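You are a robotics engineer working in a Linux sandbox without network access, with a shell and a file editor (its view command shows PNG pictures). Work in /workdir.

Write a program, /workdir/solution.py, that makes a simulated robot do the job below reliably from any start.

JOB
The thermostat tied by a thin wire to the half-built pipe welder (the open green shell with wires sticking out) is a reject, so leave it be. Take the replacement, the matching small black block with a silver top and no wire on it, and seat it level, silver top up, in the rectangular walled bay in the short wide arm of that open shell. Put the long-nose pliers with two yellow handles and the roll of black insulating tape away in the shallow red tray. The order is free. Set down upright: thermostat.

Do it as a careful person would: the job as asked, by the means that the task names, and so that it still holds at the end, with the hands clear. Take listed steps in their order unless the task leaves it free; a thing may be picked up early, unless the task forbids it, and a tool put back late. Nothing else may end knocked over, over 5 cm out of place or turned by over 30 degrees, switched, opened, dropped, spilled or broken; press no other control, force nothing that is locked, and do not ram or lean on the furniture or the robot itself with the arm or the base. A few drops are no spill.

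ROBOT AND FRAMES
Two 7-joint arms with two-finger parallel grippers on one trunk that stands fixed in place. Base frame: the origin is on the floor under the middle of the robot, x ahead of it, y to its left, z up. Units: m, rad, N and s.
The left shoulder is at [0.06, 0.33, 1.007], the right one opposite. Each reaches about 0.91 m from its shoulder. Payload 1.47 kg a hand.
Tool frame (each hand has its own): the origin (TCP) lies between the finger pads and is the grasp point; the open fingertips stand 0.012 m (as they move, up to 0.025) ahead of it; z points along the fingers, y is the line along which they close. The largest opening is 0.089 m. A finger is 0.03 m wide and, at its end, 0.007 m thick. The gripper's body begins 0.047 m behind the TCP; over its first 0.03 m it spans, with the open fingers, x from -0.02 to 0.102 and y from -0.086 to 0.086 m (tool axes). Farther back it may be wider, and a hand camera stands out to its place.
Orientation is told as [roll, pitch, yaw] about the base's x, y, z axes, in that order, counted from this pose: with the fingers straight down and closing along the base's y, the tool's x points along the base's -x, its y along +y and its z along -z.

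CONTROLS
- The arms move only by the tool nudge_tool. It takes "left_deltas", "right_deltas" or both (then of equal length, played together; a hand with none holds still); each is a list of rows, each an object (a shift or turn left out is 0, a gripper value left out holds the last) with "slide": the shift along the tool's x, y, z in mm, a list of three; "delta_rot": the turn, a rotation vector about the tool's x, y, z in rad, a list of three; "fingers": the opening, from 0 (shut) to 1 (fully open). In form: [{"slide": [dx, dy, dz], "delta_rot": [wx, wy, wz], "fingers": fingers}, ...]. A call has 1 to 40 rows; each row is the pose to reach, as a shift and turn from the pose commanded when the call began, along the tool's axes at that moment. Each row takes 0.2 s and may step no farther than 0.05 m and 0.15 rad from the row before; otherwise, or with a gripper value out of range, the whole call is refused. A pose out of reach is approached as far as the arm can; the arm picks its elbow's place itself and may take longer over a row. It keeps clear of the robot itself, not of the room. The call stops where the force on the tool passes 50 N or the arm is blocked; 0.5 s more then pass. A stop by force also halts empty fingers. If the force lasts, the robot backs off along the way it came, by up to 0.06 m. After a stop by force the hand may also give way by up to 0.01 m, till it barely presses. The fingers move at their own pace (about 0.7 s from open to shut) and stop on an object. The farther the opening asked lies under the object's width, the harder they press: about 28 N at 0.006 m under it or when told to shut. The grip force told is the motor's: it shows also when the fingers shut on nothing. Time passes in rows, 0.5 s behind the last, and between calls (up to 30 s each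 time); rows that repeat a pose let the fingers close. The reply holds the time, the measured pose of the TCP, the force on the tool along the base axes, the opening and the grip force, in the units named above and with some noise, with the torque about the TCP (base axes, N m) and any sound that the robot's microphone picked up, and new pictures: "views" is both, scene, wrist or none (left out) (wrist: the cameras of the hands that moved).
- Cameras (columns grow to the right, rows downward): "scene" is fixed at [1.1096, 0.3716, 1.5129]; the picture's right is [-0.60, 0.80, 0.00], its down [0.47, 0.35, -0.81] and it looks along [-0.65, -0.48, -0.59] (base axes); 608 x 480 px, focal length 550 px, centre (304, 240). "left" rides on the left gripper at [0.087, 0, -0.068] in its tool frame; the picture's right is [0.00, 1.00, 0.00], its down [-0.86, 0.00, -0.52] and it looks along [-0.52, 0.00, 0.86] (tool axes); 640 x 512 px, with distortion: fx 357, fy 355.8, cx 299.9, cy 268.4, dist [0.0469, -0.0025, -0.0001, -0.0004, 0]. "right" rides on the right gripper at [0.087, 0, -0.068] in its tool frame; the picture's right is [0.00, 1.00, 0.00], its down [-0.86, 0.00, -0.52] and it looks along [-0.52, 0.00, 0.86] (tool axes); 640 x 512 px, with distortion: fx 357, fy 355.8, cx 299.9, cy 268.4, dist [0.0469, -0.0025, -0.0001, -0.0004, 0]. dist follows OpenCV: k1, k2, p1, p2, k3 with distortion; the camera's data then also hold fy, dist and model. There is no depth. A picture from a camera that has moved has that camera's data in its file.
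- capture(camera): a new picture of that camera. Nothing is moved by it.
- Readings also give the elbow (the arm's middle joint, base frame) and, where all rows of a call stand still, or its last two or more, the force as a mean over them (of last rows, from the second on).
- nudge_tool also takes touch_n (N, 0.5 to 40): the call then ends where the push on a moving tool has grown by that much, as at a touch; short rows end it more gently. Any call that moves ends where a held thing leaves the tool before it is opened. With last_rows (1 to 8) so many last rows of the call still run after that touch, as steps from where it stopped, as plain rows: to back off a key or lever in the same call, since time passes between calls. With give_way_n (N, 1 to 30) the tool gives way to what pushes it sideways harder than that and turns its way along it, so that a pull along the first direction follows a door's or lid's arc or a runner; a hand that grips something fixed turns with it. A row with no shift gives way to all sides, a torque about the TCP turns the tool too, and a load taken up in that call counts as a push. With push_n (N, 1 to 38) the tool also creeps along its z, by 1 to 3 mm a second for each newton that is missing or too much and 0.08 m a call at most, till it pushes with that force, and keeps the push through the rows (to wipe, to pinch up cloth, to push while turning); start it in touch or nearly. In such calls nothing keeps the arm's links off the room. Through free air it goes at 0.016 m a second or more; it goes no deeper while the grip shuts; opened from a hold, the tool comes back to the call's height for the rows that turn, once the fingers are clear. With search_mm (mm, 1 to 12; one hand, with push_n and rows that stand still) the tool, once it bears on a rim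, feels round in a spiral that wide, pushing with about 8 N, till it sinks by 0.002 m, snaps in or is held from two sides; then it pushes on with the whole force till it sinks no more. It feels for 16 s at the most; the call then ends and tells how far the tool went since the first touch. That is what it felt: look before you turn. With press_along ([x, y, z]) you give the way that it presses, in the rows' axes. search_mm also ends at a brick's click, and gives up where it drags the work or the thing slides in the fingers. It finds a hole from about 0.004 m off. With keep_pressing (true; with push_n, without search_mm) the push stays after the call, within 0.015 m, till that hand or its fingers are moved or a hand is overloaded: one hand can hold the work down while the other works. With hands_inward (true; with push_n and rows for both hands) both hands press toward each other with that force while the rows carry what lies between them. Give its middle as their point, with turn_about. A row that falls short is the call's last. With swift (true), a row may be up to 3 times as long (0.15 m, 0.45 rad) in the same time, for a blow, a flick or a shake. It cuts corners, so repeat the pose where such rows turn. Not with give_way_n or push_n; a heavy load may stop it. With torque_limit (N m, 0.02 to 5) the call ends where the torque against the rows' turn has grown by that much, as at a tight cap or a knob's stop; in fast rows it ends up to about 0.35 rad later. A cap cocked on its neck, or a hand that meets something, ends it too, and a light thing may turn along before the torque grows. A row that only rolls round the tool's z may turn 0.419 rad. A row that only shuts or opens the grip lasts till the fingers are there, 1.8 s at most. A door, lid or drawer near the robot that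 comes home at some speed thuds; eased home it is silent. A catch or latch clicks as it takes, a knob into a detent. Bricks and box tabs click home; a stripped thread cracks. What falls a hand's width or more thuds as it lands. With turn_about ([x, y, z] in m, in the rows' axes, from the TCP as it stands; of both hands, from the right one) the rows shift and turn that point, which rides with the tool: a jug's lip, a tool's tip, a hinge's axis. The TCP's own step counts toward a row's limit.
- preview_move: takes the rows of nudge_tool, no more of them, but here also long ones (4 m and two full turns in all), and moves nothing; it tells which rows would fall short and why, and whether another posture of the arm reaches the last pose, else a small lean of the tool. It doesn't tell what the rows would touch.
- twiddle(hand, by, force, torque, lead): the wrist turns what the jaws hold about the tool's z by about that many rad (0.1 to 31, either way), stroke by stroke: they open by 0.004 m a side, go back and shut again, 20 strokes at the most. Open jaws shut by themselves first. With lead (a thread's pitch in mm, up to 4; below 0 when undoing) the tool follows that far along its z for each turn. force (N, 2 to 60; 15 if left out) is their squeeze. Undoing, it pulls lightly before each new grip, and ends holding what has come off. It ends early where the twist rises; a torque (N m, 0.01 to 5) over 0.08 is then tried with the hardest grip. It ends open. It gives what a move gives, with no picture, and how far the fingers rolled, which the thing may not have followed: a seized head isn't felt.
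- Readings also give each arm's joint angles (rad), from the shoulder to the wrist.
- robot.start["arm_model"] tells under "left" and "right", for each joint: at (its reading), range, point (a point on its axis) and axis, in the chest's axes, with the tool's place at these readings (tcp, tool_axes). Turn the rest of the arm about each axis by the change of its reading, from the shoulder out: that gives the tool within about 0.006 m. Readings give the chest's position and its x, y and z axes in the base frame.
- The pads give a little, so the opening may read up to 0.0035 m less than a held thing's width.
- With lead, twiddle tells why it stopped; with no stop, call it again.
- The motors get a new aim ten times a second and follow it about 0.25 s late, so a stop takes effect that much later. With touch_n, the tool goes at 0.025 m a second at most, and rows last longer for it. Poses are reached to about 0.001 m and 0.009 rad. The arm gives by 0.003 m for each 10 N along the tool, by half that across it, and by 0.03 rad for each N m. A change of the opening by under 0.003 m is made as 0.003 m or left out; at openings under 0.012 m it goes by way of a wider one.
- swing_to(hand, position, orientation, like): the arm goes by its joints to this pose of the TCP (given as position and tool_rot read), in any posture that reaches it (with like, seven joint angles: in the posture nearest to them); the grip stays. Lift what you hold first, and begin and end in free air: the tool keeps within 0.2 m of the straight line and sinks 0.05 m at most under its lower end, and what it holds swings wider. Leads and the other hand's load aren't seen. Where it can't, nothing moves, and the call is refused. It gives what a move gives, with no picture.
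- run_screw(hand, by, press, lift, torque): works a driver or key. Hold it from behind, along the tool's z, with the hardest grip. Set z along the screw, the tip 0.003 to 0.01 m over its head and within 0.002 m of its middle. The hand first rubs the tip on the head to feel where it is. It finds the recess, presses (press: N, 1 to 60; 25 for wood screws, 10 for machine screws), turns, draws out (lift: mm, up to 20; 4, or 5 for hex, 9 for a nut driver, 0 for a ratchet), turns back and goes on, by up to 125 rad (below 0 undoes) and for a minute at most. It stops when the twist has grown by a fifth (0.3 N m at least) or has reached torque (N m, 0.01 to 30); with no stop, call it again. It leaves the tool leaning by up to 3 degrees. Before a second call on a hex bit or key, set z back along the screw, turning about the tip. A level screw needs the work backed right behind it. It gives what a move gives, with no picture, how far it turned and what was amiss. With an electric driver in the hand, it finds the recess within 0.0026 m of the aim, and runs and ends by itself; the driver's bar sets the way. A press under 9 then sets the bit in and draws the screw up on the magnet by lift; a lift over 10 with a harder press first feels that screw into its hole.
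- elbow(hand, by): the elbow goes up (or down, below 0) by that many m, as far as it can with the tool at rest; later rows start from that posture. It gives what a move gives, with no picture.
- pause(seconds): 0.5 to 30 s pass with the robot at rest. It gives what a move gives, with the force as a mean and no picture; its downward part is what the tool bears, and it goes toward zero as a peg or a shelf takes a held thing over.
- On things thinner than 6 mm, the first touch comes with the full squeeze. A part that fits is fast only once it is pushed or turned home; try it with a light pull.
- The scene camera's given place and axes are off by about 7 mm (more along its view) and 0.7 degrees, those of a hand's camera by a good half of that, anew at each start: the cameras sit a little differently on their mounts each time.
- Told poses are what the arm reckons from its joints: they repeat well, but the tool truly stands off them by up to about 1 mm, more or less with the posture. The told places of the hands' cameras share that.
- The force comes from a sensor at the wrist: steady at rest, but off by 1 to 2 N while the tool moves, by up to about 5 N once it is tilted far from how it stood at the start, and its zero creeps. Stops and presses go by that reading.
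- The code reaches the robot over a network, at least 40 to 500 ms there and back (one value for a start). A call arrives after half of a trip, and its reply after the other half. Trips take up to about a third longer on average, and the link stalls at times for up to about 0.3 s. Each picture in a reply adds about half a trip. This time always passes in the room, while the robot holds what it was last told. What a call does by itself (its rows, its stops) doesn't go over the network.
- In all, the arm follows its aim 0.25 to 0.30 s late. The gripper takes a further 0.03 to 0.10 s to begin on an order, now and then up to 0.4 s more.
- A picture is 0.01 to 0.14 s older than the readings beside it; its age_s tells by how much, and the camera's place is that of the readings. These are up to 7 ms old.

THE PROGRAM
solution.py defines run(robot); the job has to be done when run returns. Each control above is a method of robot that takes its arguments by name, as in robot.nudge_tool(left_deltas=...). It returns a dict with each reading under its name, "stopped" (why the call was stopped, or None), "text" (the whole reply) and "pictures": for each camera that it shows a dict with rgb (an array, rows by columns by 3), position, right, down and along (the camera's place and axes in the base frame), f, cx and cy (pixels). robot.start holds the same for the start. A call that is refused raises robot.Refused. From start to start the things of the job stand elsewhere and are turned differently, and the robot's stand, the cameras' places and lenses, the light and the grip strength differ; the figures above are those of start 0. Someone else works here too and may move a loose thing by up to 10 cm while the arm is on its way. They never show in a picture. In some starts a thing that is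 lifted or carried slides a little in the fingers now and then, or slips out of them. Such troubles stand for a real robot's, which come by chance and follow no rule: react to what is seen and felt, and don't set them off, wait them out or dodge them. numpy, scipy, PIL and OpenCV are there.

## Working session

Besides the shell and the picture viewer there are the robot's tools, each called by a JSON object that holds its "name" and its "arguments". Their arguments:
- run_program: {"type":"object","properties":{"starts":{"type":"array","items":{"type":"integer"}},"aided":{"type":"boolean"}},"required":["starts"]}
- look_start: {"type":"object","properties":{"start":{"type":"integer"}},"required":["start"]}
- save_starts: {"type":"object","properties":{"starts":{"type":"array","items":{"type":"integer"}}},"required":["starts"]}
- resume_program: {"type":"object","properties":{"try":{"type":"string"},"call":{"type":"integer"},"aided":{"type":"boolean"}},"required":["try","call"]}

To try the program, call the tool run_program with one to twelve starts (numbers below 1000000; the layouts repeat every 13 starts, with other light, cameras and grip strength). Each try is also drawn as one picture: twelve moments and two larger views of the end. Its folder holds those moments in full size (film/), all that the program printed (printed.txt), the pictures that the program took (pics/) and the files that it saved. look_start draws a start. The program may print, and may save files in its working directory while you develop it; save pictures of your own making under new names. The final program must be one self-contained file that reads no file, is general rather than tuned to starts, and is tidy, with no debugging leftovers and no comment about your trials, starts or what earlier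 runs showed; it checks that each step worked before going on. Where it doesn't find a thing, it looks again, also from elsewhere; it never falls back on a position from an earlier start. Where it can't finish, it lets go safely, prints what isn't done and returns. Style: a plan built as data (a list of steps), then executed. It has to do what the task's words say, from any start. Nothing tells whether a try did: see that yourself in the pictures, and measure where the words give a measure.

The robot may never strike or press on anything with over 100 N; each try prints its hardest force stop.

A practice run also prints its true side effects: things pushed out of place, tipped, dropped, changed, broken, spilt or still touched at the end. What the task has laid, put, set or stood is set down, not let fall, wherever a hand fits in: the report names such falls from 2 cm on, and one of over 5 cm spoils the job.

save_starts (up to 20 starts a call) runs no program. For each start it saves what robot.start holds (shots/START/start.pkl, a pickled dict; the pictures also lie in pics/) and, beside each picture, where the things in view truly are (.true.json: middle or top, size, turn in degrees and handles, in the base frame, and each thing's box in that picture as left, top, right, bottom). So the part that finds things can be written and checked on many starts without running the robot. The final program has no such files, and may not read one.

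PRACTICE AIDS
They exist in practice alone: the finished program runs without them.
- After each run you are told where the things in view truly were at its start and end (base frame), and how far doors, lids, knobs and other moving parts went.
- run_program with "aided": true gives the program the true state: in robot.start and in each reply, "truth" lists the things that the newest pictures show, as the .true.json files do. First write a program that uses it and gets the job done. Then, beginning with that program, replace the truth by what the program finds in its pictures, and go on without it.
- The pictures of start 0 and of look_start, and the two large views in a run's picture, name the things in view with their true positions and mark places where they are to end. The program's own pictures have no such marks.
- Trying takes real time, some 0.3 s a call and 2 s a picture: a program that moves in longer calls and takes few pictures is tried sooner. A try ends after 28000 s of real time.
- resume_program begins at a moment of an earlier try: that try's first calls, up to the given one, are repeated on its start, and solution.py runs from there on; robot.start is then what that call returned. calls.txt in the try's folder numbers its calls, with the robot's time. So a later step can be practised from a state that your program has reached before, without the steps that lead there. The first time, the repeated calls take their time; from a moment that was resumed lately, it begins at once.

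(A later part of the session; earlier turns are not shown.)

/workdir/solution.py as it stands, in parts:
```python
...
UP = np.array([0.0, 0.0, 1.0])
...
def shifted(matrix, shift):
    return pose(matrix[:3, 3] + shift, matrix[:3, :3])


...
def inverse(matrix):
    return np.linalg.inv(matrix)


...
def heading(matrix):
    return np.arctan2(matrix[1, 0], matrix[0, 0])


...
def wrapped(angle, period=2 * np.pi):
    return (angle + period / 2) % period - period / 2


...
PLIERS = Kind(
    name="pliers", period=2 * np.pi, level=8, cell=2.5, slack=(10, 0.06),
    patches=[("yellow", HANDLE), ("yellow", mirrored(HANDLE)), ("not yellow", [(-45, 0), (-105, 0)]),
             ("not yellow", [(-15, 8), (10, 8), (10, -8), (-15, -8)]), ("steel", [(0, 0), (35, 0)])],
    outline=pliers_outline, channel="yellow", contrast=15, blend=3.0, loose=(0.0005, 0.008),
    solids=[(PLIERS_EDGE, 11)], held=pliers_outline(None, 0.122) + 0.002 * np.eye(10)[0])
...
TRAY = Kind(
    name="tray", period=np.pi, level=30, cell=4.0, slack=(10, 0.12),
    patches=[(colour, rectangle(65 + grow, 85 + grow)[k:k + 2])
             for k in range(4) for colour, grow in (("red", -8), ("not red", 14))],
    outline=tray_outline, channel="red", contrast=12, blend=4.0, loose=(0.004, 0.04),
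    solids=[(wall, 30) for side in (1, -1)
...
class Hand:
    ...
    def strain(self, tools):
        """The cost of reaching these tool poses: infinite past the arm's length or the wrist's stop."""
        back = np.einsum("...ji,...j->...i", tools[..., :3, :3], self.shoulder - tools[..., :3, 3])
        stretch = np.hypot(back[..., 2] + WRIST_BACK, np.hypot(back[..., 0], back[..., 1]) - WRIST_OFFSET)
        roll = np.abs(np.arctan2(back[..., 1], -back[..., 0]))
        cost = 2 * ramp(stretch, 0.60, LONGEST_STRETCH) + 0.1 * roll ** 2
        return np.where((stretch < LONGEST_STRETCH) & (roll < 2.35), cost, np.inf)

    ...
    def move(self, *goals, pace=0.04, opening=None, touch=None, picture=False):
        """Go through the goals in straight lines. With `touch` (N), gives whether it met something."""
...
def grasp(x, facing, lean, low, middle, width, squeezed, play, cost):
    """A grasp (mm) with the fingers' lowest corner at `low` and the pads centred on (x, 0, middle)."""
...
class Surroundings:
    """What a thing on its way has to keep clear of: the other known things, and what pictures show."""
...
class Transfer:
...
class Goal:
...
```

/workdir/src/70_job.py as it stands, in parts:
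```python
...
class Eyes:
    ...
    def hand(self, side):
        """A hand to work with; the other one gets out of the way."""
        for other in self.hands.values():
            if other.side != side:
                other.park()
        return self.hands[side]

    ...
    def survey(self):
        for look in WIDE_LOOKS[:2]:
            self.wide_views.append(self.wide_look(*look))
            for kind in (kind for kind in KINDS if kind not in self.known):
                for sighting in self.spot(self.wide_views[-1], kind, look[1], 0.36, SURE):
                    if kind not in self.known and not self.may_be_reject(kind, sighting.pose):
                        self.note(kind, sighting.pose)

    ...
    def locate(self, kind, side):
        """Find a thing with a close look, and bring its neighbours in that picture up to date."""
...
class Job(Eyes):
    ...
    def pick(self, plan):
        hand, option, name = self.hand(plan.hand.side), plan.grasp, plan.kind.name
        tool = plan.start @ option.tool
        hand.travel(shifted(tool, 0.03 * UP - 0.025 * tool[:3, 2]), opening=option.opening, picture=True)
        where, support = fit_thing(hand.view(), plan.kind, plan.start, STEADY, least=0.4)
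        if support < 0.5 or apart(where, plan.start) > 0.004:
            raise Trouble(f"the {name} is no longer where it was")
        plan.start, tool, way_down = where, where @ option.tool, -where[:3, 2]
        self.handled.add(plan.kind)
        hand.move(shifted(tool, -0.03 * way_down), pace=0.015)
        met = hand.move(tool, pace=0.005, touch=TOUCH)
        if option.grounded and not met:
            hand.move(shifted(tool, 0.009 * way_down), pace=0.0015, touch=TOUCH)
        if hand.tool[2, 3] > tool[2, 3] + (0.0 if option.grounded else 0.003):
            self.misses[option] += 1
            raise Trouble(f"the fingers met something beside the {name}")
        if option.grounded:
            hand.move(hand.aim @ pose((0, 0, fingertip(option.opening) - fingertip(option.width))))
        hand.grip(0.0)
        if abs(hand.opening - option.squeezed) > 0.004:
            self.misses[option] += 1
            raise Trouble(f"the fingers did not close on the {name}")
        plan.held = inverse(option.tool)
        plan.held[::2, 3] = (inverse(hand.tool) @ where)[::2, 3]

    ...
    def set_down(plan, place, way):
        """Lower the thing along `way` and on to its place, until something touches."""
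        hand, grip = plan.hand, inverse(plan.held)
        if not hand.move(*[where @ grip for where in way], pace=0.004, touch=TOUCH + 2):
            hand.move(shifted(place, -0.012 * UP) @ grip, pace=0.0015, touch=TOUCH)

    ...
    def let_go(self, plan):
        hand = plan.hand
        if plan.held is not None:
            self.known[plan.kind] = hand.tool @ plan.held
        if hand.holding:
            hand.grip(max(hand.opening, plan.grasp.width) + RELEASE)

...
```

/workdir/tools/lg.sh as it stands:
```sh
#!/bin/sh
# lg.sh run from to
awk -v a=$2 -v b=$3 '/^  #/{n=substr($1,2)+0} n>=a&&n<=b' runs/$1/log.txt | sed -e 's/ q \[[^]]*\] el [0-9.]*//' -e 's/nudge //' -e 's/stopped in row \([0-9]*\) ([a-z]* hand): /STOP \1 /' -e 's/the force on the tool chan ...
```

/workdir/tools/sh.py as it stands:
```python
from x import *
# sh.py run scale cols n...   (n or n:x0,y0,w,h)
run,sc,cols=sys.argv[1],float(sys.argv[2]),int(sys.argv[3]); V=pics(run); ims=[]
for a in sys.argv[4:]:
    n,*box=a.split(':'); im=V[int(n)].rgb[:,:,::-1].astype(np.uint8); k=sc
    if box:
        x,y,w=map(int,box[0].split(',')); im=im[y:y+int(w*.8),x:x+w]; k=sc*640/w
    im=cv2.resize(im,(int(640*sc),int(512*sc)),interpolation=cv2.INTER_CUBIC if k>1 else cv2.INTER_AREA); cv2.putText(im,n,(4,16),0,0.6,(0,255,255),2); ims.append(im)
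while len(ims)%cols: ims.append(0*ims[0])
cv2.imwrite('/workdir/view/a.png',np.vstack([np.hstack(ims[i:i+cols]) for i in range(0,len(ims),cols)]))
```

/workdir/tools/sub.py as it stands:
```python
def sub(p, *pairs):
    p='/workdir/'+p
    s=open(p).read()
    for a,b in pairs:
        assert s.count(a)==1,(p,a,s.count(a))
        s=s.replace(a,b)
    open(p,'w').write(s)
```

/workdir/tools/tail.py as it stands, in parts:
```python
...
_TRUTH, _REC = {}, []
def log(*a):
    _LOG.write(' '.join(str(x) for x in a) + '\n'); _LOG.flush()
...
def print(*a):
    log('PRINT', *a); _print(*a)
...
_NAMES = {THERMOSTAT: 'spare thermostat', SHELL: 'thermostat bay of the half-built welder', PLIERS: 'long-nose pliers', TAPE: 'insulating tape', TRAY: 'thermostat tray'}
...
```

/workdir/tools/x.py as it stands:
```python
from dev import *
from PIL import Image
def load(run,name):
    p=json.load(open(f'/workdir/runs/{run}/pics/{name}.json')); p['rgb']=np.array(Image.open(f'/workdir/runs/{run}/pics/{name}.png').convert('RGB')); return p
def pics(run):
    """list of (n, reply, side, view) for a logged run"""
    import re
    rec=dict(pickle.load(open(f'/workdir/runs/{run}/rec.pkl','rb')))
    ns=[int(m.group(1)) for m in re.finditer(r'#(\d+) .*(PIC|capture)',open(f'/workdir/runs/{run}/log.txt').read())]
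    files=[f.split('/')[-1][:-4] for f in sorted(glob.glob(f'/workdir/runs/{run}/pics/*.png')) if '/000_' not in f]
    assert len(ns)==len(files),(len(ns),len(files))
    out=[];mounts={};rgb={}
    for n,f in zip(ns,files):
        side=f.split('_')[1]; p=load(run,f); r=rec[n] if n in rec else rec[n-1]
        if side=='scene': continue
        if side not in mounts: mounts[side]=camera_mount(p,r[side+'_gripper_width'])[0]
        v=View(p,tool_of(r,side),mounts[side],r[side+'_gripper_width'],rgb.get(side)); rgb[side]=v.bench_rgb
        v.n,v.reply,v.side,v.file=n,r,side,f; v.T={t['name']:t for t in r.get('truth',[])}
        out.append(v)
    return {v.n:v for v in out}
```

```bash
cd /workdir && sh tools/lg.sh 012_start13 70 86 200 | grep -v 'spot\|#.* n=[0-9]* .*PIC $' | grep -v 'tray\|shell\|thermo\|tape'; cd tools; python sh.py 012_start13 0.6 3 41 47 48 53 54 67
```

```text
  #70 225.1 r n=7 [0.7087, -0.2577, 0.834] w 0.0607 0.5 F [-0.7, 0.1, 1.1] touch  STOP 4 touch
  #71 226.6 r n=4 [0.7086, -0.2569, 0.8851] w 0.0607 0.0 F [-0.5, -0.2, -0.5]   
    aslant pliers support 0.91 at [ 757.9 -221.8  802.9   12.    42. ] 1.1s TRUE [0.732, -0.232, 0.81] yaw -138.0 tilt 11 [0.757, -0.222, 0.806]
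LOCATED pliers [ 757.9 -221.8  802.9   12.    42. ] TRUE [0.732, -0.232, 0.81] yaw -138.0 tilt 11 [0.757, -0.222, 0.806]
  #75 237.0 r n=9 [0.4009, -0.449, 1.0805] w 0.0355 0.0 F [0.0, 0.3, 0.2]   
  #79 250.5 l n=9 [0.3995, 0.4508, 1.0795] w 0.0355 0.1 F [-0.4, 0.2, -0.5]   
    aslant pliers support 0.90 at [ 757.8 -222.1  802.2   12.1   41.9] 1.0s TRUE [0.732, -0.232, 0.81] yaw -138.0 tilt 11 [0.757, -0.222, 0.806]
LOCATED pliers [ 757.8 -222.1  802.2   12.1   41.9] TRUE [0.732, -0.232, 0.81] yaw -138.0 tilt 11 [0.757, -0.222, 0.806]
  #86 268.9 r n=9 [0.3999, -0.4511, 1.0801] w 0.0355 0.0 F [-0.1, -0.3, 0.4]   
```

View /workdir/view/a.png

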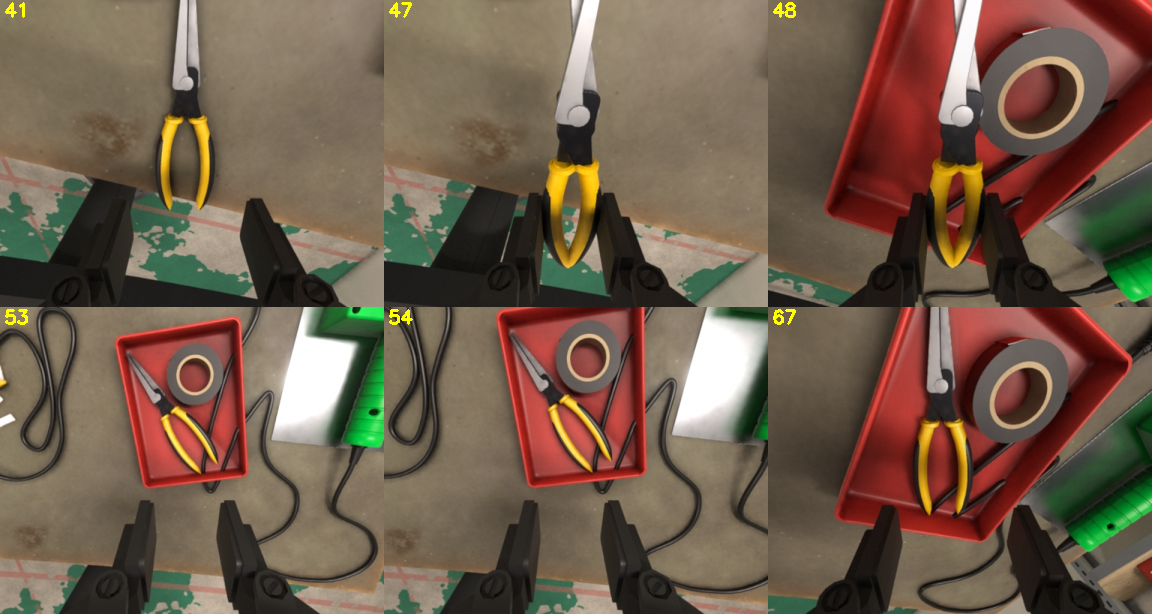

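```bash
cd /workdir && grep -n 'PLAN pliers' -A8 runs/012_start20/log.txt | sed -e 's/ q \[[^]]*\] el [0-9.]*//' -e 's/stopped in row \([0-9]*\) ([a-z]* hand): the force on the tool changed.*/STOP \1/' | grep -v 'spot\|PIC' | cut -c1-210 | head -50
```

```text
99:PLAN pliers right Bench cost 11.8 pads [-4.   0.   4.5] open 22 lean 9 start [ 705.6 -128.8  800.     0.   176.5] place [603.2 -98.6 800.    0.  176.5] gaps pick 6.0 place 66.8 body 34.0 7.3s
101-    refit pliers support 0.88 moved [ 0.5  0.3 -0.1  0.2 -1.7 -0.6] TRUE [0.731, -0.138, 0.805] yaw -4.0 tilt 0 [0.705, -0.129, 0.8]
102-  #42 160.1 nudge r n=2 [0.7075, -0.1287, 0.8578] w 0.022 0.1 F [-0.2, 0.2, 0.0]   
103-  #43 162.3 nudge r n=7 [0.707, -0.1289, 0.8286] w 0.0224 1.5 F [-0.5, 0.4, 2.6] touch  
104-  #44 163.9 nudge r n=7 [0.7064, -0.129, 0.8271] w 0.0224 0.1 F [-0.4, -0.1, 1.0] touch  STOP 4
105-PRINT put the long-nose pliers in the red tray: the fingers met something beside the pliers; looking again
106-  #45 166.3 nudge r n=4 [0.7066, -0.1289, 0.885] w 0.022 0.1 F [-0.3, 0.1, -0.2]   
--
119:PLAN pliers right Bench cost 11.9 pads [2.  0.  4.5] open 22 lean 9 start [ 706.7 -128.7  800.     0.   176.7] place [614.1 -67.2 800.    0.  176.7] gaps pick 6.0 place 74.0 body 65.0 3.0s
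121-    refit pliers support 0.87 moved [-0.   0.3 -0.1 -0.4 -2.2 -0.4] TRUE [0.732, -0.138, 0.805] yaw -3.0 tilt 0 [0.706, -0.129, 0.8]
122-  #50 181.8 nudge r n=2 [0.7017, -0.1284, 0.8574] w 0.022 0.1 F [-0.4, -0.2, 0.5]   
123-  #51 184.0 nudge r n=7 [0.7018, -0.1283, 0.8272] w 0.022 0.1 F [-0.6, 0.3, 1.0] touch  
124-  #52 185.5 nudge r n=7 [0.7019, -0.1284, 0.8272] w 0.022 0.1 F [-0.3, -0.4, 0.7] touch  STOP 4
125-PRINT put the long-nose pliers in the red tray: the fingers met something beside the pliers; looking again
126-  #53 187.1 nudge r n=4 [0.7019, -0.1285, 0.8851] w 0.022 0.0 F [-0.4, -0.4, -0.3]   
--
139:PLAN pliers right Bench cost 12.8 pads [2.  0.  4.5] open 22 lean 0 start [ 706.6 -128.8  800.     0.   176.7] place [620.2 -99.8 800.    0.  176.7] gaps pick 6.0 place 53.2 body 32.0 3.8s
141-    refit pliers support 0.91 moved [ 0.4  0.2 -0.3  0.  -4.1 -2.6] TRUE [0.732, -0.138, 0.805] yaw -3.0 tilt 0 [0.706, -0.129, 0.8]
142-  #58 202.5 nudge r n=2 [0.7045, -0.1284, 0.8545] w 0.022 0.1 F [-0.2, 0.1, 0.1]   
143-  #59 204.8 nudge r n=6 [0.7048, -0.1291, 0.8252] w 0.022 0.1 F [-0.1, 0.2, 0.3] touch  STOP 6
144-PRINT put the long-nose pliers in the red tray: the fingers met something beside the pliers; looking again
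145-  #60 206.4 nudge r n=4 [0.7046, -0.1292, 0.8841] w 0.022 0.0 F [-0.6, 0.1, -0.3]   
--
158:PLAN pliers right Bench cost 12.7 pads [2.  0.  4.5] open 28 lean 9 start [ 706.4 -128.6  800.     0.   176.6] place [613.9 -67.1 800.    0.  176.6] gaps pick 3.0 place 74.0 body 65.0 4.7s
160-    refit pliers support 0.87 moved [ 0.   0.2 -0.1  0.  -2.2 -0.4] TRUE [0.732, -0.138, 0.805] yaw -3.0 tilt 0 [0.706, -0.129, 0.8]
161-  #65 222.9 nudge r n=2 [0.7019, -0.1287, 0.8569] w 0.0281 0.1 F [-0.3, 0.0, 0.6]   
162-  #66 224.9 nudge r n=6 [0.7024, -0.1289, 0.8271] w 0.0281 0.2 F [-0.5, 0.0, 0.8] touch  
163-  #67 226.4 nudge r n=7 [0.7022, -0.1289, 0.8271] w 0.0281 0.0 F [-0.7, -0.2, 0.8] touch  STOP 4
164-PRINT put the long-nose pliers in the red tray: the fingers met something beside the pliers; looking again
165-  #68 228.0 nudge r n=4 [0.703, -0.1295, 0.8845] w 0.0281 0.0 F [-0.5, -0.3, -0.1]   
--
178:PLAN pliers right Bench cost 11.6 pads [-4.   0.   4.5] open 28 lean 9 start [ 706.4 -128.6  800.     0.   176.7] place [619.9 -99.6 800.    0.  176.7] gaps pick 4.0 place 60.4 body 34.0 4.1s
180-    refit pliers support 0.85 moved [ 0.   0.1 -0.1 -0.2 -0.9 -0.3] TRUE [0.732, -0.138, 0.805] yaw -3.0 tilt 0 [0.706, -0.129, 0.8]
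181-  #73 243.8 nudge r n=2 [0.7077, -0.1287, 0.8568] w 0.0281 0.1 F [-0.1, 0.2, 0.3]   
182-  #74 245.8 nudge r n=6 [0.7072, -0.129, 0.8269] w 0.0281 0.0 F [-0.3, 0.1, 0.6] touch  
183-  #75 247.3 nudge r n=6 [0.7079, -0.1288, 0.8269] w 0.0281 0.0 F [-0.5, 0.1, 0.5] touch  STOP 4
184-  #76 248.3 nudge r n=1 [0.7079, -0.1288, 0.8269] w 0.0281 0.0 F [-0.4, 0.2, 0.3]   
185-  #77 249.5 nudge r n=1 [0.708, -0.129, 0.8273] w 0.0171 27.9 F [-0.2, -0.2, 1.0]   
--
203:PLAN pliers right Tray cost 9.6 pads [-62.    0.    4.5] open 53 lean 24 start [624.3 -98.3 800.7   7.6 169.7] place [ 745.9 -250.4  802.1    0.2 -156.3] gaps pick 3.0 place 12.0 body 3.0 3.0s
204-  #87 274.8 nudge r n=9 [0.4004, -0.4495, 1.0803] w 0.0357 0.2 F [-0.3, -0.1, -0.2]   
208-LOCATED shell [582.6 179.5 800.1   0.   16.8] TRUE [0.582, 0.179, 0.802] yaw -73.0 tilt None None
--
236:PLAN pliers right Tray cost 9.7 pads [-62.    0.    4.5] open 53 lean 18 start [623.8 -98.2 802.6   9.  169.8] place [ 745.4 -250.7  802.2    0.3 -156.4] gaps pick 3.0 place 13.4 body 3.0 4.1s
238-    refit pliers support 0.92 moved [-0.4  0.3 -0.3  0.2 -5.9 -0.1] TRUE [0.648, -0.112, 0.805] yaw -10.0 tilt 7 [0.624, -0.098, 0.8]
239-  #99 310.3 nudge r n=2 [0.6831, -0.1179, 0.8605] w 0.0528 0.2 F [-0.3, 0.1, -0.1]   
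240-  #100 312.3 nudge r n=6 [0.6852, -0.1137, 0.8315] w 0.0528 0.0 F [-0.3, 0.2, -0.2] touch  
241-  #101 313.7 nudge r n=7 [0.6849, -0.1133, 0.83] w 0.0528 0.0 F [-0.3, -0.1, 0.4] touch  STOP 3
242-  #102 314.8 nudge r n=1 [0.685, -0.1134, 0.8311] w 0.0528 0.0 F [-0.2, 0.3, 0.0]   
243-  #103 316.6 nudge r n=1 [0.6857, -0.1146, 0.8364] w 0.0 21.4 F [-1.3, -1.3, 7.9]    heard: thud
```

```bash
cd /workdir && sh tools/lg.sh 012_start20 77 86 200 | grep -v spot;  sh tools/lg.sh 012_start20 103 118 200 | grep -v spot; cd tools; python sh.py 012_start20 0.6 3 72 78 85 98 106 109
```

```text
  #77 249.5 r n=1 [0.708, -0.129, 0.8273] w 0.0171 27.9 F [-0.2, -0.2, 1.0]   
  #78 251.6 r n=6 [0.7072, -0.1291, 0.8631] w 0.0171 28.1 F [0.0, 0.1, -1.4]  PIC 
  #79 254.1 r n=8 [0.6209, -0.1009, 0.8632] w 0.0171 28.1 F [-0.2, 0.0, -1.3]   
  #80 256.4 r n=7 [0.6214, -0.1, 0.8349] w 0.0171 27.6 F [0.0, 0.5, -1.1] touch  
  #81 258.6 r n=14 [0.6218, -0.0996, 0.8288] w 0.0171 27.6 F [-0.6, 0.0, 1.3] touch  STOP 7 touch
SET DOWN pliers off [-0.5 -0.2  1.4 -3.9  7.  -1.1] tips 1.5
  #82 259.8 r n=1 [0.6218, -0.0996, 0.8288] w 0.0217 0.0 F [0.0, -0.2, 0.1]   
  #83 261.6 r n=4 [0.6218, -0.0992, 0.8854] w 0.0217 0.0 F [-0.2, -0.1, -0.3]   
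  #84 263.8 r n=6 [0.711, -0.2349, 0.9952] w 0.0357 0.1 F [-0.2, 0.1, -0.1]  PIC 
LOCATED tray [ 768.2 -224.3  800.     0.2   88.7] TRUE [0.768, -0.224, 0.815] yaw -91.0 tilt 0 [0.8, 0.83]
  #85 266.2 r n=5 [0.604, -0.1228, 0.9655] w 0.0357 0.0 F [-0.4, 0.1, -0.1]  PIC 
  #86 268.0 r n=3 [0.5938, -0.182, 0.9653] w 0.0357 0.1 F [-0.2, -0.4, 0.1]  PIC 
    aslant pliers support 0.92 at [624.3 -98.3 800.7   7.6 169.7] 0.9s TRUE [0.648, -0.112, 0.805] yaw -10.0 tilt 7 [0.624, -0.098, 0.8]
LOCATED pliers [624.3 -98.3 800.7   7.6 169.7] TRUE [0.648, -0.112, 0.805] yaw -10.0 tilt 7 [0.624, -0.098, 0.8]
PLAN pliers right Tray cost 9.6 pads [-62.    0.    4.5] open 53 lean 24 start [624.3 -98.3 800.7   7.6 169.7] place [ 745.9 -250.4  802.1    0.2 -156.3] gaps pick 3.0 place 12.0 body 3.0 3.0s
  #103 316.6 r n=1 [0.6857, -0.1146, 0.8364] w 0.0 21.4 F [-1.3, -1.3, 7.9]    heard: thud
PRINT put the long-nose pliers in the red tray: the fingers did not close on the pliers; looking again
  #104 318.2 r n=4 [0.6842, -0.1135, 0.8846] w 0.0 22.0 F [0.0, 0.3, 0.0]   
  #105 320.2 r n=6 [0.7096, -0.2344, 0.9949] w 0.0361 0.0 F [-0.1, 0.1, -0.2]  PIC 
LOCATED tray [ 767.9 -224.6  799.9    0.3   88.6] TRUE [0.768, -0.224, 0.815] yaw -91.0 tilt 0 [0.8, 0.83]
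  #106 322.8 r n=5 [0.6072, -0.1265, 0.9657] w 0.0361 0.1 F [-0.1, 0.1, -0.2]  PIC 
  #107 324.5 r n=3 [0.5899, -0.1838, 0.9657] w 0.0361 0.2 F [-0.6, 0.3, 0.3]  PIC 
    aslant pliers support 0.91 at [628.8 -80.2 799.5   1.3 163.5] 1.1s TRUE [0.651, -0.095, 0.805] yaw -17.0 tilt 0 [0.628, -0.08, 0.8]
LOCATED pliers [628.7 -80.  800.    0.  163.5] TRUE [0.651, -0.095, 0.805] yaw -17.0 tilt 0 [0.628, -0.08, 0.8]
PLAN pliers right Tray cost 7.1 pads [-62.    0.    4.5] open 61 lean 21 start [628.7 -80.  800.    0.  163.5] place [ 745.9 -248.4  802.     0.3 -154.4] gaps pick 13.0 place 12.0 body 3.0 2.0s
  #108 330.2 r n=8 [0.6814, -0.0956, 0.8819] w 0.0608 0.1 F [-0.7, -0.2, 0.1]  PIC 
    refit pliers support 0.91 moved [ 0.6  0.2  0.   0.1  0.7 -0.6] TRUE [0.651, -0.095, 0.805] yaw -17.0 tilt 0 [0.628, -0.08, 0.8]
  #109 331.6 r n=2 [0.6887, -0.0987, 0.8588] w 0.0608 0.1 F [-0.5, 0.2, 0.6]   
  #110 333.8 r n=7 [0.6885, -0.0983, 0.8284] w 0.0608 0.2 F [-0.6, 0.1, 0.1] touch  
  #111 335.8 r n=6 [0.6889, -0.0979, 0.8267] w 0.0608 0.0 F [-0.7, -0.9, 2.0] touch  STOP 6 touch
  #112 336.8 r n=1 [0.6873, -0.0973, 0.8278] w 0.0608 0.0 F [-0.3, 0.1, -0.1]   
  #113 338.9 r n=1 [0.6875, -0.0976, 0.8286] w 0.0312 28.2 F [-0.7, 0.1, -0.1]    heard: thud
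  #114 341.2 r n=7 [0.6876, -0.0972, 0.8706] w 0.0312 27.1 F [-0.5, 0.5, -1.3]  PIC 
    held pliers support 0.83 moved [  0.2  -0.1  -0.2   0.1 -20.3   7.3] at [627.9 -79.8 843.    1.1 163.8] 0.1s TRUE [0.651, -0.091, 0.847] yaw -9.0 tilt 0 [0.627, -0.079, 0.842]
  #115 344.3 r n=10 [0.8023, -0.2222, 0.8707] w 0.0312 27.7 F [-0.7, 0.3, -1.7]  PIC 
    held pliers support 0.85 moved [  0.2   0.1  -0.9  -0.  -20.2   1.8] at [ 746.4 -249.1  842.8    1.6 -154.2] 0.1s TRUE [0.772, -0.242, 0.846] yaw 33.0 tilt 1 [0.745, -0.249, 0.841]
    refit tray support 0.97 moved [ -0.4   0.4   0.1 -10.3  -0.1  -1.7] TRUE [0.768, -0.224, 0.815] yaw -91.0 tilt 0 [0.8, 0.83]
  #116 347.2 r n=9 [0.8007, -0.2226, 0.8424] w 0.0312 27.3 F [-0.2, 0.4, -1.5] touch  
  #117 349.9 r n=15 [0.8008, -0.2221, 0.8328] w 0.0312 27.2 F [-0.2, 0.2, 0.1] touch  STOP 9 touch
SET DOWN pliers off [-0.3  0.1  1.1  2.  -2.   4.3] tips 1.7
  #118 351.4 r n=1 [0.8008, -0.2221, 0.8328] w 0.0513 0.0 F [-0.2, 0.3, -0.2]   Traceback (most recent call last):
  File "/workdir/tools/sh.py", line 5, in <module>
    n,*box=a.split(':'); im=V[int(n)].rgb[:,:,::-1].astype(np.uint8); k=sc
                            ~^^^^^^^^
KeyError: 109
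```

View /workdir/view/a.png

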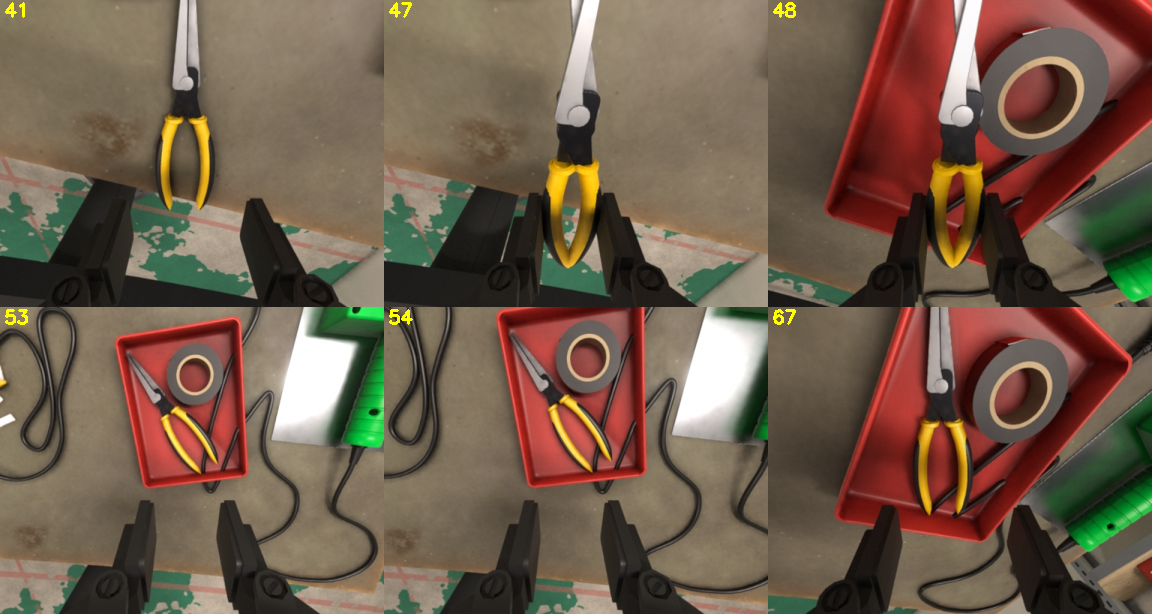

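```bash
cd /workdir/tools && sed -i 's/n,\*box=a.split(.:.); im=V\[int(n)\]/n,*box=a.split(":"); n=str(min(V,key=lambda k:abs(k-int(n)))); im=V[int(n)]/' sh.py && python sh.py 012_start20 0.6 3 72 78 85:200,40,300 98 106:200,40,300 114
```

```text
(no output)
```

View /workdir/view/a.png

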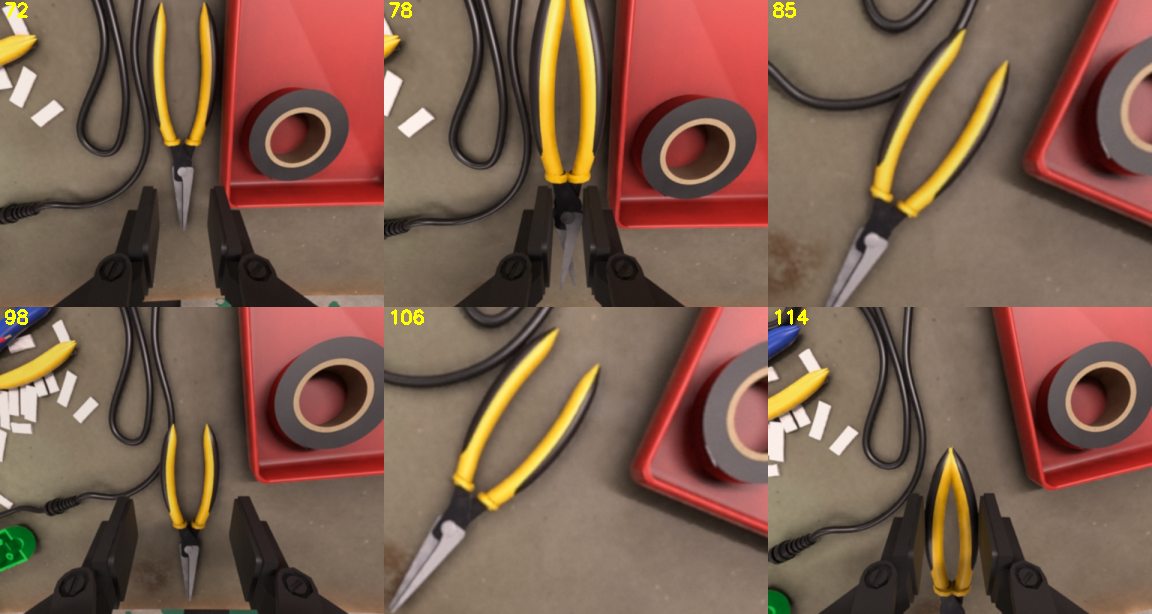

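```bash
cd /workdir && python - <<'EOF'
import pickle
rec=dict(pickle.load(open('runs/012_start20/rec.pkl','rb')))
for n in (72,78,85):
    for t in rec[n]['truth']:
        if 'long-nose' in t['name']: print(n,t)
EOF
cat > tools/exp3.py <<'EOF'

def _rel(hand, tag, plan):
    t, m = _TRUTH[_NAMES[PLIERS]], _TRUTH['long-nose pliers moving arm']
    want = hand.tool @ plan.held
    log('RES', tag, 'w', hand.opening, 'pivot', (inverse(want) @ np.r_[m['pivot'], 1])[:3] * 1e3, 'centre', (inverse(want) @ np.r_[t['centre'], 1])[:3] * 1e3, 'yaw', f"{np.degrees(wrapped(np.radians(t['yaw'] + 180) - heading(want))):.0f}", 'tilt', t['tilt'], 'arm', m.get('angle', m.get('value')))
    _HELD.append((_REC[-1][0], tag, plan.held.copy(), plan.grasp.pads))
_HELD = []
def _run(robot):
    job = Job(robot); job.survey()
    for x, facing, lean in ((-4, 0, 0), (-4, 0, 0.3), (2, 0, 0.15), (-4, 0, 0.45), (8, 0, 0.15)):
        try:
            o = grasp(x, facing, lean, 0, 4.5, 18, 17, 5, 0)
            job.locate(PLIERS, 'right'); hand = job.hand('right'); st = job.known[PLIERS]
            log('RES try', x, facing, lean)
            if np.isinf(hand.strain(st @ o.tool)): continue
            room = Surroundings(job.known, PLIERS, TRAY, job.close_views, job.misses)
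            plan = Transfer(PLIERS, hand, o, st, st, Goal(), room, 0)
            try:
                job.pick(plan)
                hand.move(shifted(hand.aim, 0.04 * UP), pace=0.008, picture=True); _rel(hand, 'up', plan)
                a = hand.aim
                hand.move(shifted(a, (-0.05, 0.08, 0)), pace=0.02, picture=True); _rel(hand, 'out', plan)
                hand.move(a, pace=0.02, picture=True); _rel(hand, 'back', plan)
                job.set_down(plan, plan.start, [shifted(plan.start, 0.008 * UP)])
            finally:
                job.let_go(plan)
        except Trouble as t:
            log('RES trouble', t)
    _pk.dump(_HELD, open('held.pkl', 'wb'))
EOF
cat > /tmp/e.py <<'EOF'
import sys; sys.path.insert(0,'/workdir/tools')
from sub import sub
sub('src/70_job.py',("tool[2, 3] + (0.0 if option.grounded else 0.003):","tool[2, 3] + 0.003:"))
EOF
python /tmp/e.py; cat src/*.py tools/tail.py tools/exp3.py > solution.py
```

```text
72 {'name': 'long-nose pliers', 'centre': [0.732, -0.138, 0.805], 'size': [0.168, 0.034, 0.012], 'yaw': -3.0, 'tilt': 0, 'foot_top_z': [0.799, 0.811]}
72 {'name': 'long-nose pliers moving arm', 'centre': [0.761, -0.119, 0.805], 'moves': 'turns', 'axis': [0.0, 0.0, 1.0], 'pivot': [0.706, -0.129, 0.8], 'now': 0.0, 'shut_open': [0.0, -14.0]}
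78 {'name': 'long-nose pliers', 'centre': [0.733, -0.136, 0.84], 'size': [0.168, 0.034, 0.012], 'yaw': 2.0, 'tilt': 0, 'foot_top_z': [0.834, 0.847]}
78 {'name': 'long-nose pliers moving arm', 'centre': [0.762, -0.124, 0.84], 'moves': 'turns', 'axis': [0.0, 0.01, 1.0], 'pivot': [0.706, -0.129, 0.836], 'now': -11.2, 'shut_open': [0.0, -14.0]}
85 {'name': 'long-nose pliers', 'centre': [0.648, -0.112, 0.805], 'size': [0.168, 0.034, 0.012], 'yaw': -10.0, 'tilt': 7, 'foot_top_z': [0.794, 0.816]}
85 {'name': 'long-nose pliers moving arm', 'centre': [0.679, -0.096, 0.809], 'moves': 'turns', 'axis': [-0.06, -0.12, 0.99], 'pivot': [0.624, -0.098, 0.8], 'now': 0.0, 'shut_open': [0.0, -14.0]}
```

```bash
cd /workdir && sed -i "s/m.get('angle', m.get('value'))/m['now']/" tools/exp3.py && cat src/*.py tools/tail.py tools/exp3.py > solution.py
```

```text
(no output)
```

{"name": "run_program", "arguments": {"starts": [24,27,28,30], "aided": true}}

```text
start 24: the program ran to its end; ended at 80 s after 25 calls; force stops 0; side effects: none; picture: runs/013_start24/film.png
truly, at the start (base frame, m): spare thermostat middle [0.637, 0.009, 0.815], turned -112.0 degrees; thermostat bay of the half-built welder top [0.632, 0.229, 0.802], turned -73.0 degrees; long-nose pliers middle [0.738, -0.078, 0.805], turned -176.0 degrees; thermostat tray middle [0.819, -0.167, 0.817], turned -90.0 degrees; insulating tape middle [0.912, -0.503, 0.811], turned 15.0 degrees; cord brown core middle [0.661, 0.207, 0.822]; black lamp link middle [0.655, 0.231, 0.813]; half-built pipe welder middle [0.639, 0.222, 0.82], turned -73.0 degrees; short red lamp lead middle [0.665, 0.247, 0.826]; rubber band middle [0.641, 0.295, 0.822]; short lead sleeve middle [0.669, 0.255, 0.829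], turned -23.0 degrees; bubble wrap middle [0.638, 0.322, 0.82], its own corners [[0.642, 0.369, 0.817], [0.662, 0.295, 0.827], [0.68, 0.283, 0.826], [0.65, 0.365, 0.809]], 44% lying open; long red lamp lead middle [0.702, 0.216, 0.825]; cord blue core middle [0.709, 0.197, 0.823]; taped sheet of dot stickers middle [0.582, 0.305, 0.754], its own corners [[0.568, 0.34, 0.72], [0.568, 0.27, 0.72], [0.598, 0.27, 0.788], [0.598, 0.34, 0.788]], 46% lying open; splice sleeve middle [0.718, 0.213, 0.827], turned -23.0 degrees
truly, at the end (base frame, m): spare thermostat middle [0.637, 0.009, 0.815], turned -112.0 degrees; thermostat bay of the half-built welder top [0.632, 0.229, 0.802], turned -73.0 degrees; long-nose pliers middle [0.738, -0.078, 0.805], turned -176.0 degrees; thermostat tray middle [0.82, -0.167, 0.815], turned -90.0 degrees; insulating tape middle [0.912, -0.503, 0.811], turned 15.0 degrees; long-nose pliers moving arm middle [0.712, -0.1, 0.805], turned to 0.0 degrees (shut 0.0, open -14.0); finished welder flex middle [0.758, -0.342, 0.805]; half-built welder flex middle [0.841, -0.021, 0.804]; wide sleeve middle [0.806, 0.016, 0.801], turned -60.0 degrees; wide sleeve middle [0.824, 0.027, 0.801], turned -40.0 degrees; cord grommet middle [0.716, 0.106, 0.808], turned -76.0 degrees; wide sleeve middle [0.858, 0.016, 0.801], turned 9.0 degrees; wide sleeve middle [0.834, 0.038, 0.801], turned 4.0 degrees; wide sleeve middle [0.833, 0.048, 0.802], turned 8.0 degrees; wide sleeve middle [0.818, 0.062, 0.802], turned -26.0 degrees; wide sleeve middle [0.8, 0.079, 0.801], turned -103.0 degrees
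truly, parts that move: long-nose pliers moving arm turns from 0 (shut) to -14 (open) degrees: 0 at the start, 0 to 0 on the way, 0 at the end

start 27: the program ran to its end; ended at 192 s after 78 calls; force stops 0; side effects: none; picture: runs/013_start27/film.png
truly, at the start (base frame, m): spare thermostat middle [0.586, -0.013, 0.815], turned 55.0 degrees; thermostat bay of the half-built welder top [0.582, 0.229, 0.802], turned -73.0 degrees; long-nose pliers middle [0.642, -0.078, 0.805], turned -178.0 degrees; thermostat tray middle [0.8, -0.188, 0.818], turned -1.0 degrees; insulating tape middle [0.721, -0.316, 0.813], turned 125.0 degrees; long-nose pliers moving arm middle [0.615, -0.1, 0.805], turned to 0.0 degrees (shut 0.0, open -14.0); cord brown core middle [0.611, 0.207, 0.822]; short red lamp lead middle [0.615, 0.247, 0.826]; half-built pipe welder middle [0.589, 0.222, 0.82], turned -73.0 degrees; short lead sleeve middle [0.619, 0.255, 0.829], turned -23.0 degrees; rubber band middle [0.591, 0.295, 0.822]; long red lamp lead middle [0.652, 0.216, 0.825]; cord blue core middle [0.659, 0.197, 0.823]; bubble wrap middle [0.588, 0.322, 0.82], its own corners [[0.592, 0.369, 0.817], [0.612, 0.295, 0.827], [0.63, 0.283, 0.826], [0.6, 0.365, 0.809]], 44% lying open; splice sleeve middle [0.668, 0.213, 0.827], turned -23.0 degrees; finished welder flex middle [0.703, -0.347, 0.806]
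truly, at the end (base frame, m): spare thermostat middle [0.583, 0.01, 0.815], turned 47.0 degrees; thermostat bay of the half-built welder top [0.582, 0.229, 0.802], turned -73.0 degrees; long-nose pliers middle [0.642, -0.079, 0.805], turned 179.0 degrees; thermostat tray middle [0.8, -0.188, 0.818], turned -1.0 degrees; insulating tape middle [0.721, -0.316, 0.813], turned 125.0 degrees; long-nose pliers moving arm middle [0.614, -0.1, 0.805], turned to 0.0 degrees (shut 0.0, open -14.0); wide sleeve middle [0.756, 0.016, 0.801], turned -60.0 degrees; half-built welder flex middle [0.791, -0.021, 0.804]; wide sleeve middle [0.774, 0.027, 0.801], turned -40.0 degrees; wide sleeve middle [0.784, 0.038, 0.801], turned 4.0 degrees; wide sleeve middle [0.808, 0.016, 0.801], turned 9.0 degrees; cord grommet middle [0.666, 0.106, 0.808], turned -76.0 degrees; wide sleeve middle [0.783, 0.048, 0.802], turned 8.0 degrees; wide sleeve middle [0.768, 0.062, 0.802], turned -26.0 degrees; wide sleeve middle [0.776, 0.065, 0.801], turned -23.0 degrees; wide sleeve middle [0.75, 0.079, 0.801], turned -103.0 degrees
truly, parts that move: long-nose pliers moving arm turns from 0 (shut) to -14 (open) degrees: 0 at the start, -11.9 to 0 on the way, 0 at the end

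start 28: the program ran to its end; ended at 204 s after 78 calls; force stops 0; side effects: none; picture: runs/013_start28/film.png
truly, at the start (base frame, m): spare thermostat middle [0.532, 0.051, 0.815], turned -93.0 degrees; thermostat bay of the half-built welder top [0.532, 0.229, 0.802], turned -73.0 degrees; long-nose pliers middle [0.621, -0.081, 0.805], turned 179.0 degrees; thermostat tray middle [0.725, -0.209, 0.816], turned -19.0 degrees; insulating tape middle [0.569, -0.4, 0.809], turned -118.0 degrees; cord brown core middle [0.561, 0.207, 0.822]; black lamp link middle [0.555, 0.231, 0.813]; short red lamp lead middle [0.565, 0.247, 0.826]; short lead sleeve middle [0.569, 0.255, 0.829], turned -23.0 degrees; half-built pipe welder middle [0.539, 0.222, 0.82], turned -73.0 degrees; cord blue core middle [0.609, 0.197, 0.823]; long red lamp lead middle [0.602, 0.216, 0.825]; cord grommet middle [0.616, 0.106, 0.808], turned -76.0 degrees; splice sleeve middle [0.618, 0.213, 0.827], turned -23.0 degrees; rubber band middle [0.541, 0.295, 0.822]; long-nose pliers moving arm middle [0.593, -0.102, 0.805], turned to 0.0 degrees (shut 0.0, open -14.0)
truly, at the end (base frame, m): spare thermostat middle [0.532, 0.051, 0.815], turned -93.0 degrees; thermostat bay of the half-built welder top [0.532, 0.229, 0.802], turned -73.0 degrees; long-nose pliers middle [0.619, -0.084, 0.805], turned -170.0 degrees; thermostat tray middle [0.725, -0.209, 0.816], turned -19.0 degrees; insulating tape middle [0.569, -0.4, 0.809], turned -118.0 degrees; long-nose pliers moving arm middle [0.595, -0.11, 0.805], turned to 0.0 degrees (shut 0.0, open -14.0); half-built welder flex middle [0.741, -0.021, 0.804]; wide sleeve middle [0.706, 0.016, 0.801], turned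 -60.0 degrees; wide sleeve middle [0.724, 0.027, 0.801], turned -40.0 degrees; wide sleeve middle [0.758, 0.016, 0.801], turned 9.0 degrees; wide sleeve middle [0.734, 0.038, 0.801], turned 4.0 degrees; wide sleeve middle [0.733, 0.048, 0.802], turned 8.0 degrees; wide sleeve middle [0.718, 0.062, 0.802], turned -26.0 degrees; wide sleeve middle [0.726, 0.065, 0.801], turned -23.0 degrees; wire stripping pliers middle [0.744, 0.077, 0.806], turned -76.0 degrees; cord grommet middle [0.616, 0.106, 0.808], turned -76.0 degrees
truly, parts that move: long-nose pliers moving arm turns from 0 (shut) to -14 (open) degrees: 0 at the start, -11.6 to 0 on the way, 0 at the end

start 30: the program ran to its end; ended at 136 s after 55 calls; force stops 0; side effects: none; picture: runs/013_start30/film.png
truly, at the start (base frame, m): spare thermostat middle [0.66, 0.03, 0.815], turned 73.0 degrees; thermostat bay of the half-built welder top [0.632, 0.279, 0.802], turned -73.0 degrees; long-nose pliers middle [0.692, -0.028, 0.805], turned -178.0 degrees; thermostat tray middle [0.818, -0.122, 0.817], turned -91.0 degrees; insulating tape middle [0.676, -0.203, 0.809], turned -59.0 degrees; cord brown core middle [0.661, 0.257, 0.822]; black lamp link middle [0.655, 0.281, 0.813]; short red lamp lead middle [0.664, 0.298, 0.826]; half-built pipe welder middle [0.639, 0.272, 0.82], turned -73.0 degrees; short lead sleeve middle [0.669, 0.305, 0.829], turned -23.0 degrees; rubber band middle [0.641, 0.345, 0.822]; long red lamp lead middle [0.702, 0.266, 0.825]; bubble wrap middle [0.638, 0.372, 0.82], its own corners [[0.642, 0.419, 0.817], [0.662, 0.345, 0.827], [0.68, 0.333, 0.826], [0.65, 0.415, 0.809]], 44% lying open; cord blue core middle [0.709, 0.247, 0.823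]; splice sleeve middle [0.718, 0.263, 0.827], turned -23.0 degrees; thermostat capillary middle [0.703, 0.313, 0.823]
truly, at the end (base frame, m): spare thermostat middle [0.66, 0.03, 0.815], turned 73.0 degrees; thermostat bay of the half-built welder top [0.632, 0.279, 0.802], turned -73.0 degrees; long-nose pliers middle [0.69, -0.029, 0.805], turned -177.0 degrees; thermostat tray middle [0.818, -0.123, 0.815], turned -91.0 degrees; insulating tape middle [0.676, -0.203, 0.809], turned -59.0 degrees; long-nose pliers moving arm middle [0.664, -0.052, 0.805], turned to 0.0 degrees (shut 0.0, open -14.0); wide sleeve middle [0.806, 0.066, 0.801], turned -60.0 degrees; half-built welder flex middle [0.841, 0.03, 0.804]; wide sleeve middle [0.824, 0.077, 0.801], turned -40.0 degrees; wide sleeve middle [0.834, 0.089, 0.801], turned 4.0 degrees; cord grommet middle [0.716, 0.156, 0.808], turned -76.0 degrees; wide sleeve middle [0.858, 0.067, 0.801], turned 9.0 degrees; wide sleeve middle [0.833, 0.098, 0.802], turned 8.0 degrees; wide sleeve middle [0.818, 0.112, 0.802], turned -26.0 degrees; wide sleeve middle [0.8, 0.13, 0.801], turned -103.0 degrees; wide sleeve middle [0.826, 0.115, 0.801], turned -23.0 degrees
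truly, parts that move: long-nose pliers moving arm turns from 0 (shut) to -14 (open) degrees: 0 at the start, -10.9 to 0 on the way, 0 at the end
```

```bash
cd /workdir && for s in 24 27 28 30; do echo == $s; grep -h 'RES\|thud' runs/013_start$s/log.txt | sed -e 's/ q \[[^]]*\] el [0-9.]*//' | cut -c1-150; done
```

```text
== 24
RES try -4 0 0
RES try -4 0 0.3
RES trouble the fingers met something beside the pliers
RES try 2 0 0.15
RES trouble the fingers met something beside the pliers
RES try -4 0 0.45
RES trouble the fingers met something beside the pliers
RES try 8 0 0.15
== 27
RES try -4 0 0
RES up w 0.0172 pivot [-1.2  0.5  0.3] centre [-28.    6.3   5.4] yaw 5 tilt 0 arm -10.1
RES out w 0.0172 pivot [-1.2  0.5  0.1] centre [-28.    6.3   3.2] yaw 5 tilt 5 arm -11.3
RES back w 0.0172 pivot [-1.1  0.7  0.8] centre [-27.9   6.5   2.9] yaw 5 tilt 5 arm -11.3
RES try -4 0 0.3
RES up w 0.0172 pivot [-0.4  0.4  0.4] centre [-27.3   6.9  -0.5] yaw 3 tilt 13 arm -5.8
RES out w 0.0164 pivot [-0.9 -0.   0.6] centre [-26.8   7.5  -2.3] yaw 3 tilt 17 arm -10.3
RES back w 0.0164 pivot [-0.1  1.   0.6] centre [-27.    6.5  -3.3] yaw 3 tilt 19 arm -11.2
RES try 2 0 0.15
RES up w 0.0172 pivot [-1.6  0.8  0.4] centre [-28.2   7.7   4.5] yaw 3 tilt 1 arm -6.2
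RES out w 0.0172 pivot [-2.1  1.1  0.7] centre [-28.6   7.1   4.8] yaw 3 tilt 1 arm -6.5
RES back w 0.0172 pivot [-1.5  0.5  0.8] centre [-28.1   7.5   4.9] yaw 3 tilt 1 arm -6.7
RES try -4 0 0.45
RES up w 0.0172 pivot [-0.5  0.9  0.1] centre [-26.6   8.6   5.1] yaw 0 tilt 0 arm -1.7
RES out w 0.0172 pivot [-0.6  0.7 -0. ] centre [-26.7   8.4   5. ] yaw 0 tilt 0 arm -2.0
RES back w 0.0172 pivot [0.1 0.4 0.6] centre [-26.    8.1   4.6] yaw 1 tilt 0 arm -2.2
RES try 8 0 0.15
RES up w 0.0172 pivot [-1.7  0.9  0.3] centre [-27.8   8.6   4.4] yaw -0 tilt 0 arm 0.0
RES out w 0.0172 pivot [-1.2  0.3 -0.2] centre [-28.3   9.    4.8] yaw -0 tilt 0 arm 0.0
RES back w 0.0172 pivot [-1.5  1.   0.1] centre [-27.6   8.8   5.1] yaw -1 tilt 0 arm 0.0
== 28
RES try -4 0 0
RES up w 0.0171 pivot [-0.3  0.8  0.2] centre [-27.5   5.9   4.3] yaw 5 tilt 0 arm -10.6
RES out w 0.0171 pivot [-0.6  0.5  0.5] centre [-27.8   5.7   4.6] yaw 6 tilt 0 arm -10.8
RES back w 0.0171 pivot [-1.  0.  0.] centre [-27.2   5.2   5.1] yaw 6 tilt 0 arm -11.0
RES try -4 0 0.3
RES up w 0.0171 pivot [-0.1 -0.4  0.2] centre [-26.8   6.1   4.3] yaw 4 tilt 0 arm -7.6
RES out w 0.0171 pivot [-0.2  0.1  0. ] centre [-26.8   6.6   5. ] yaw 4 tilt 0 arm -7.8
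RES back w 0.0171 pivot [-0.5 -0.3  0.2] centre [-27.1   6.2   4.1] yaw 4 tilt 0 arm -8.0
RES try 2 0 0.15
RES up w 0.0171 pivot [-1.   0.4  0.5] centre [-28.4   7.4   4.3] yaw 3 tilt 1 arm -6.9
RES out w 0.0171 pivot [-1.5  0.1  0.3] centre [-27.9   7.    4.1] yaw 3 tilt 1 arm -7.0
RES back w 0.0171 pivot [-1.6  0.4  0.2] centre [-28.1   7.3   4. ] yaw 3 tilt 2 arm -7.2
RES try -4 0 0.45
RES up w 0.0171 pivot [-0.7  0.3 -0.4] centre [-26.8   8.4   4.5] yaw 0 tilt 0 arm -2.7
RES out w 0.0171 pivot [-0.3  0.5 -0.1] centre [-26.4   8.5   4.8] yaw 0 tilt 0 arm -3.0
RES back w 0.0171 pivot [-0.1  0.5 -0.2] centre [-26.1   8.6   4.7] yaw 0 tilt 0 arm -3.2
RES try 8 0 0.15
RES up w 0.0171 pivot [-0.4  0.6  0.2] centre [-27.6   8.    5.1] yaw 1 tilt 0 arm -0.1
RES out w 0.0171 pivot [-0.9  0.3  0.3] centre [-27.1   7.6   4.2] yaw 1 tilt 0 arm -0.3
RES back w 0.0171 pivot [-0.7  0.3  0.2] centre [-26.9   7.6   5.1] yaw 1 tilt 0 arm -0.5
== 30
RES try -4 0 0
RES try -4 0 0.3
RES up w 0.0172 pivot [ 0.  -0.4 -0.4] centre [-26.9   6.    3.5] yaw 4 tilt 2 arm -7.8
RES out w 0.0172 pivot [-0.1 -0.3 -0. ] centre [-27.    6.3   3.9] yaw 4 tilt 2 arm -7.8
RES back w 0.0172 pivot [ 0.3 -0.2  0.7] centre [-26.6   6.4   0.6] yaw 4 tilt 9 arm -8.8
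RES try 2 0 0.15
RES up w 0.0172 pivot [-1.2 -0.1 -0.3] centre [-27.9   6.6   4.5] yaw 3 tilt 0 arm -6.8
RES out w 0.0172 pivot [-1.   0.   0.2] centre [-27.7   6.8   4. ] yaw 3 tilt 0 arm -7.1
RES back w 0.0172 pivot [-1.3  0.2 -0.6] centre [-28.    6.9   4.2] yaw 3 tilt 0 arm -7.3
RES try -4 0 0.45
RES up w 0.0172 pivot [0.5 0.4 0.2] centre [-26.    7.    0.2] yaw 1 tilt 11 arm -6.6
RES out w 0.0172 pivot [ 1.3 -0.1  0.4] centre [-26.1   7.6  -0.6] yaw 1 tilt 12 arm -6.7
RES back w 0.0164 pivot [1.1 0.  0.4] centre [-24.4   6.5  -4.7] yaw 3 tilt 23 arm -10.0
RES try 8 0 0.15
RES trouble the fingers met something beside the pliers
```

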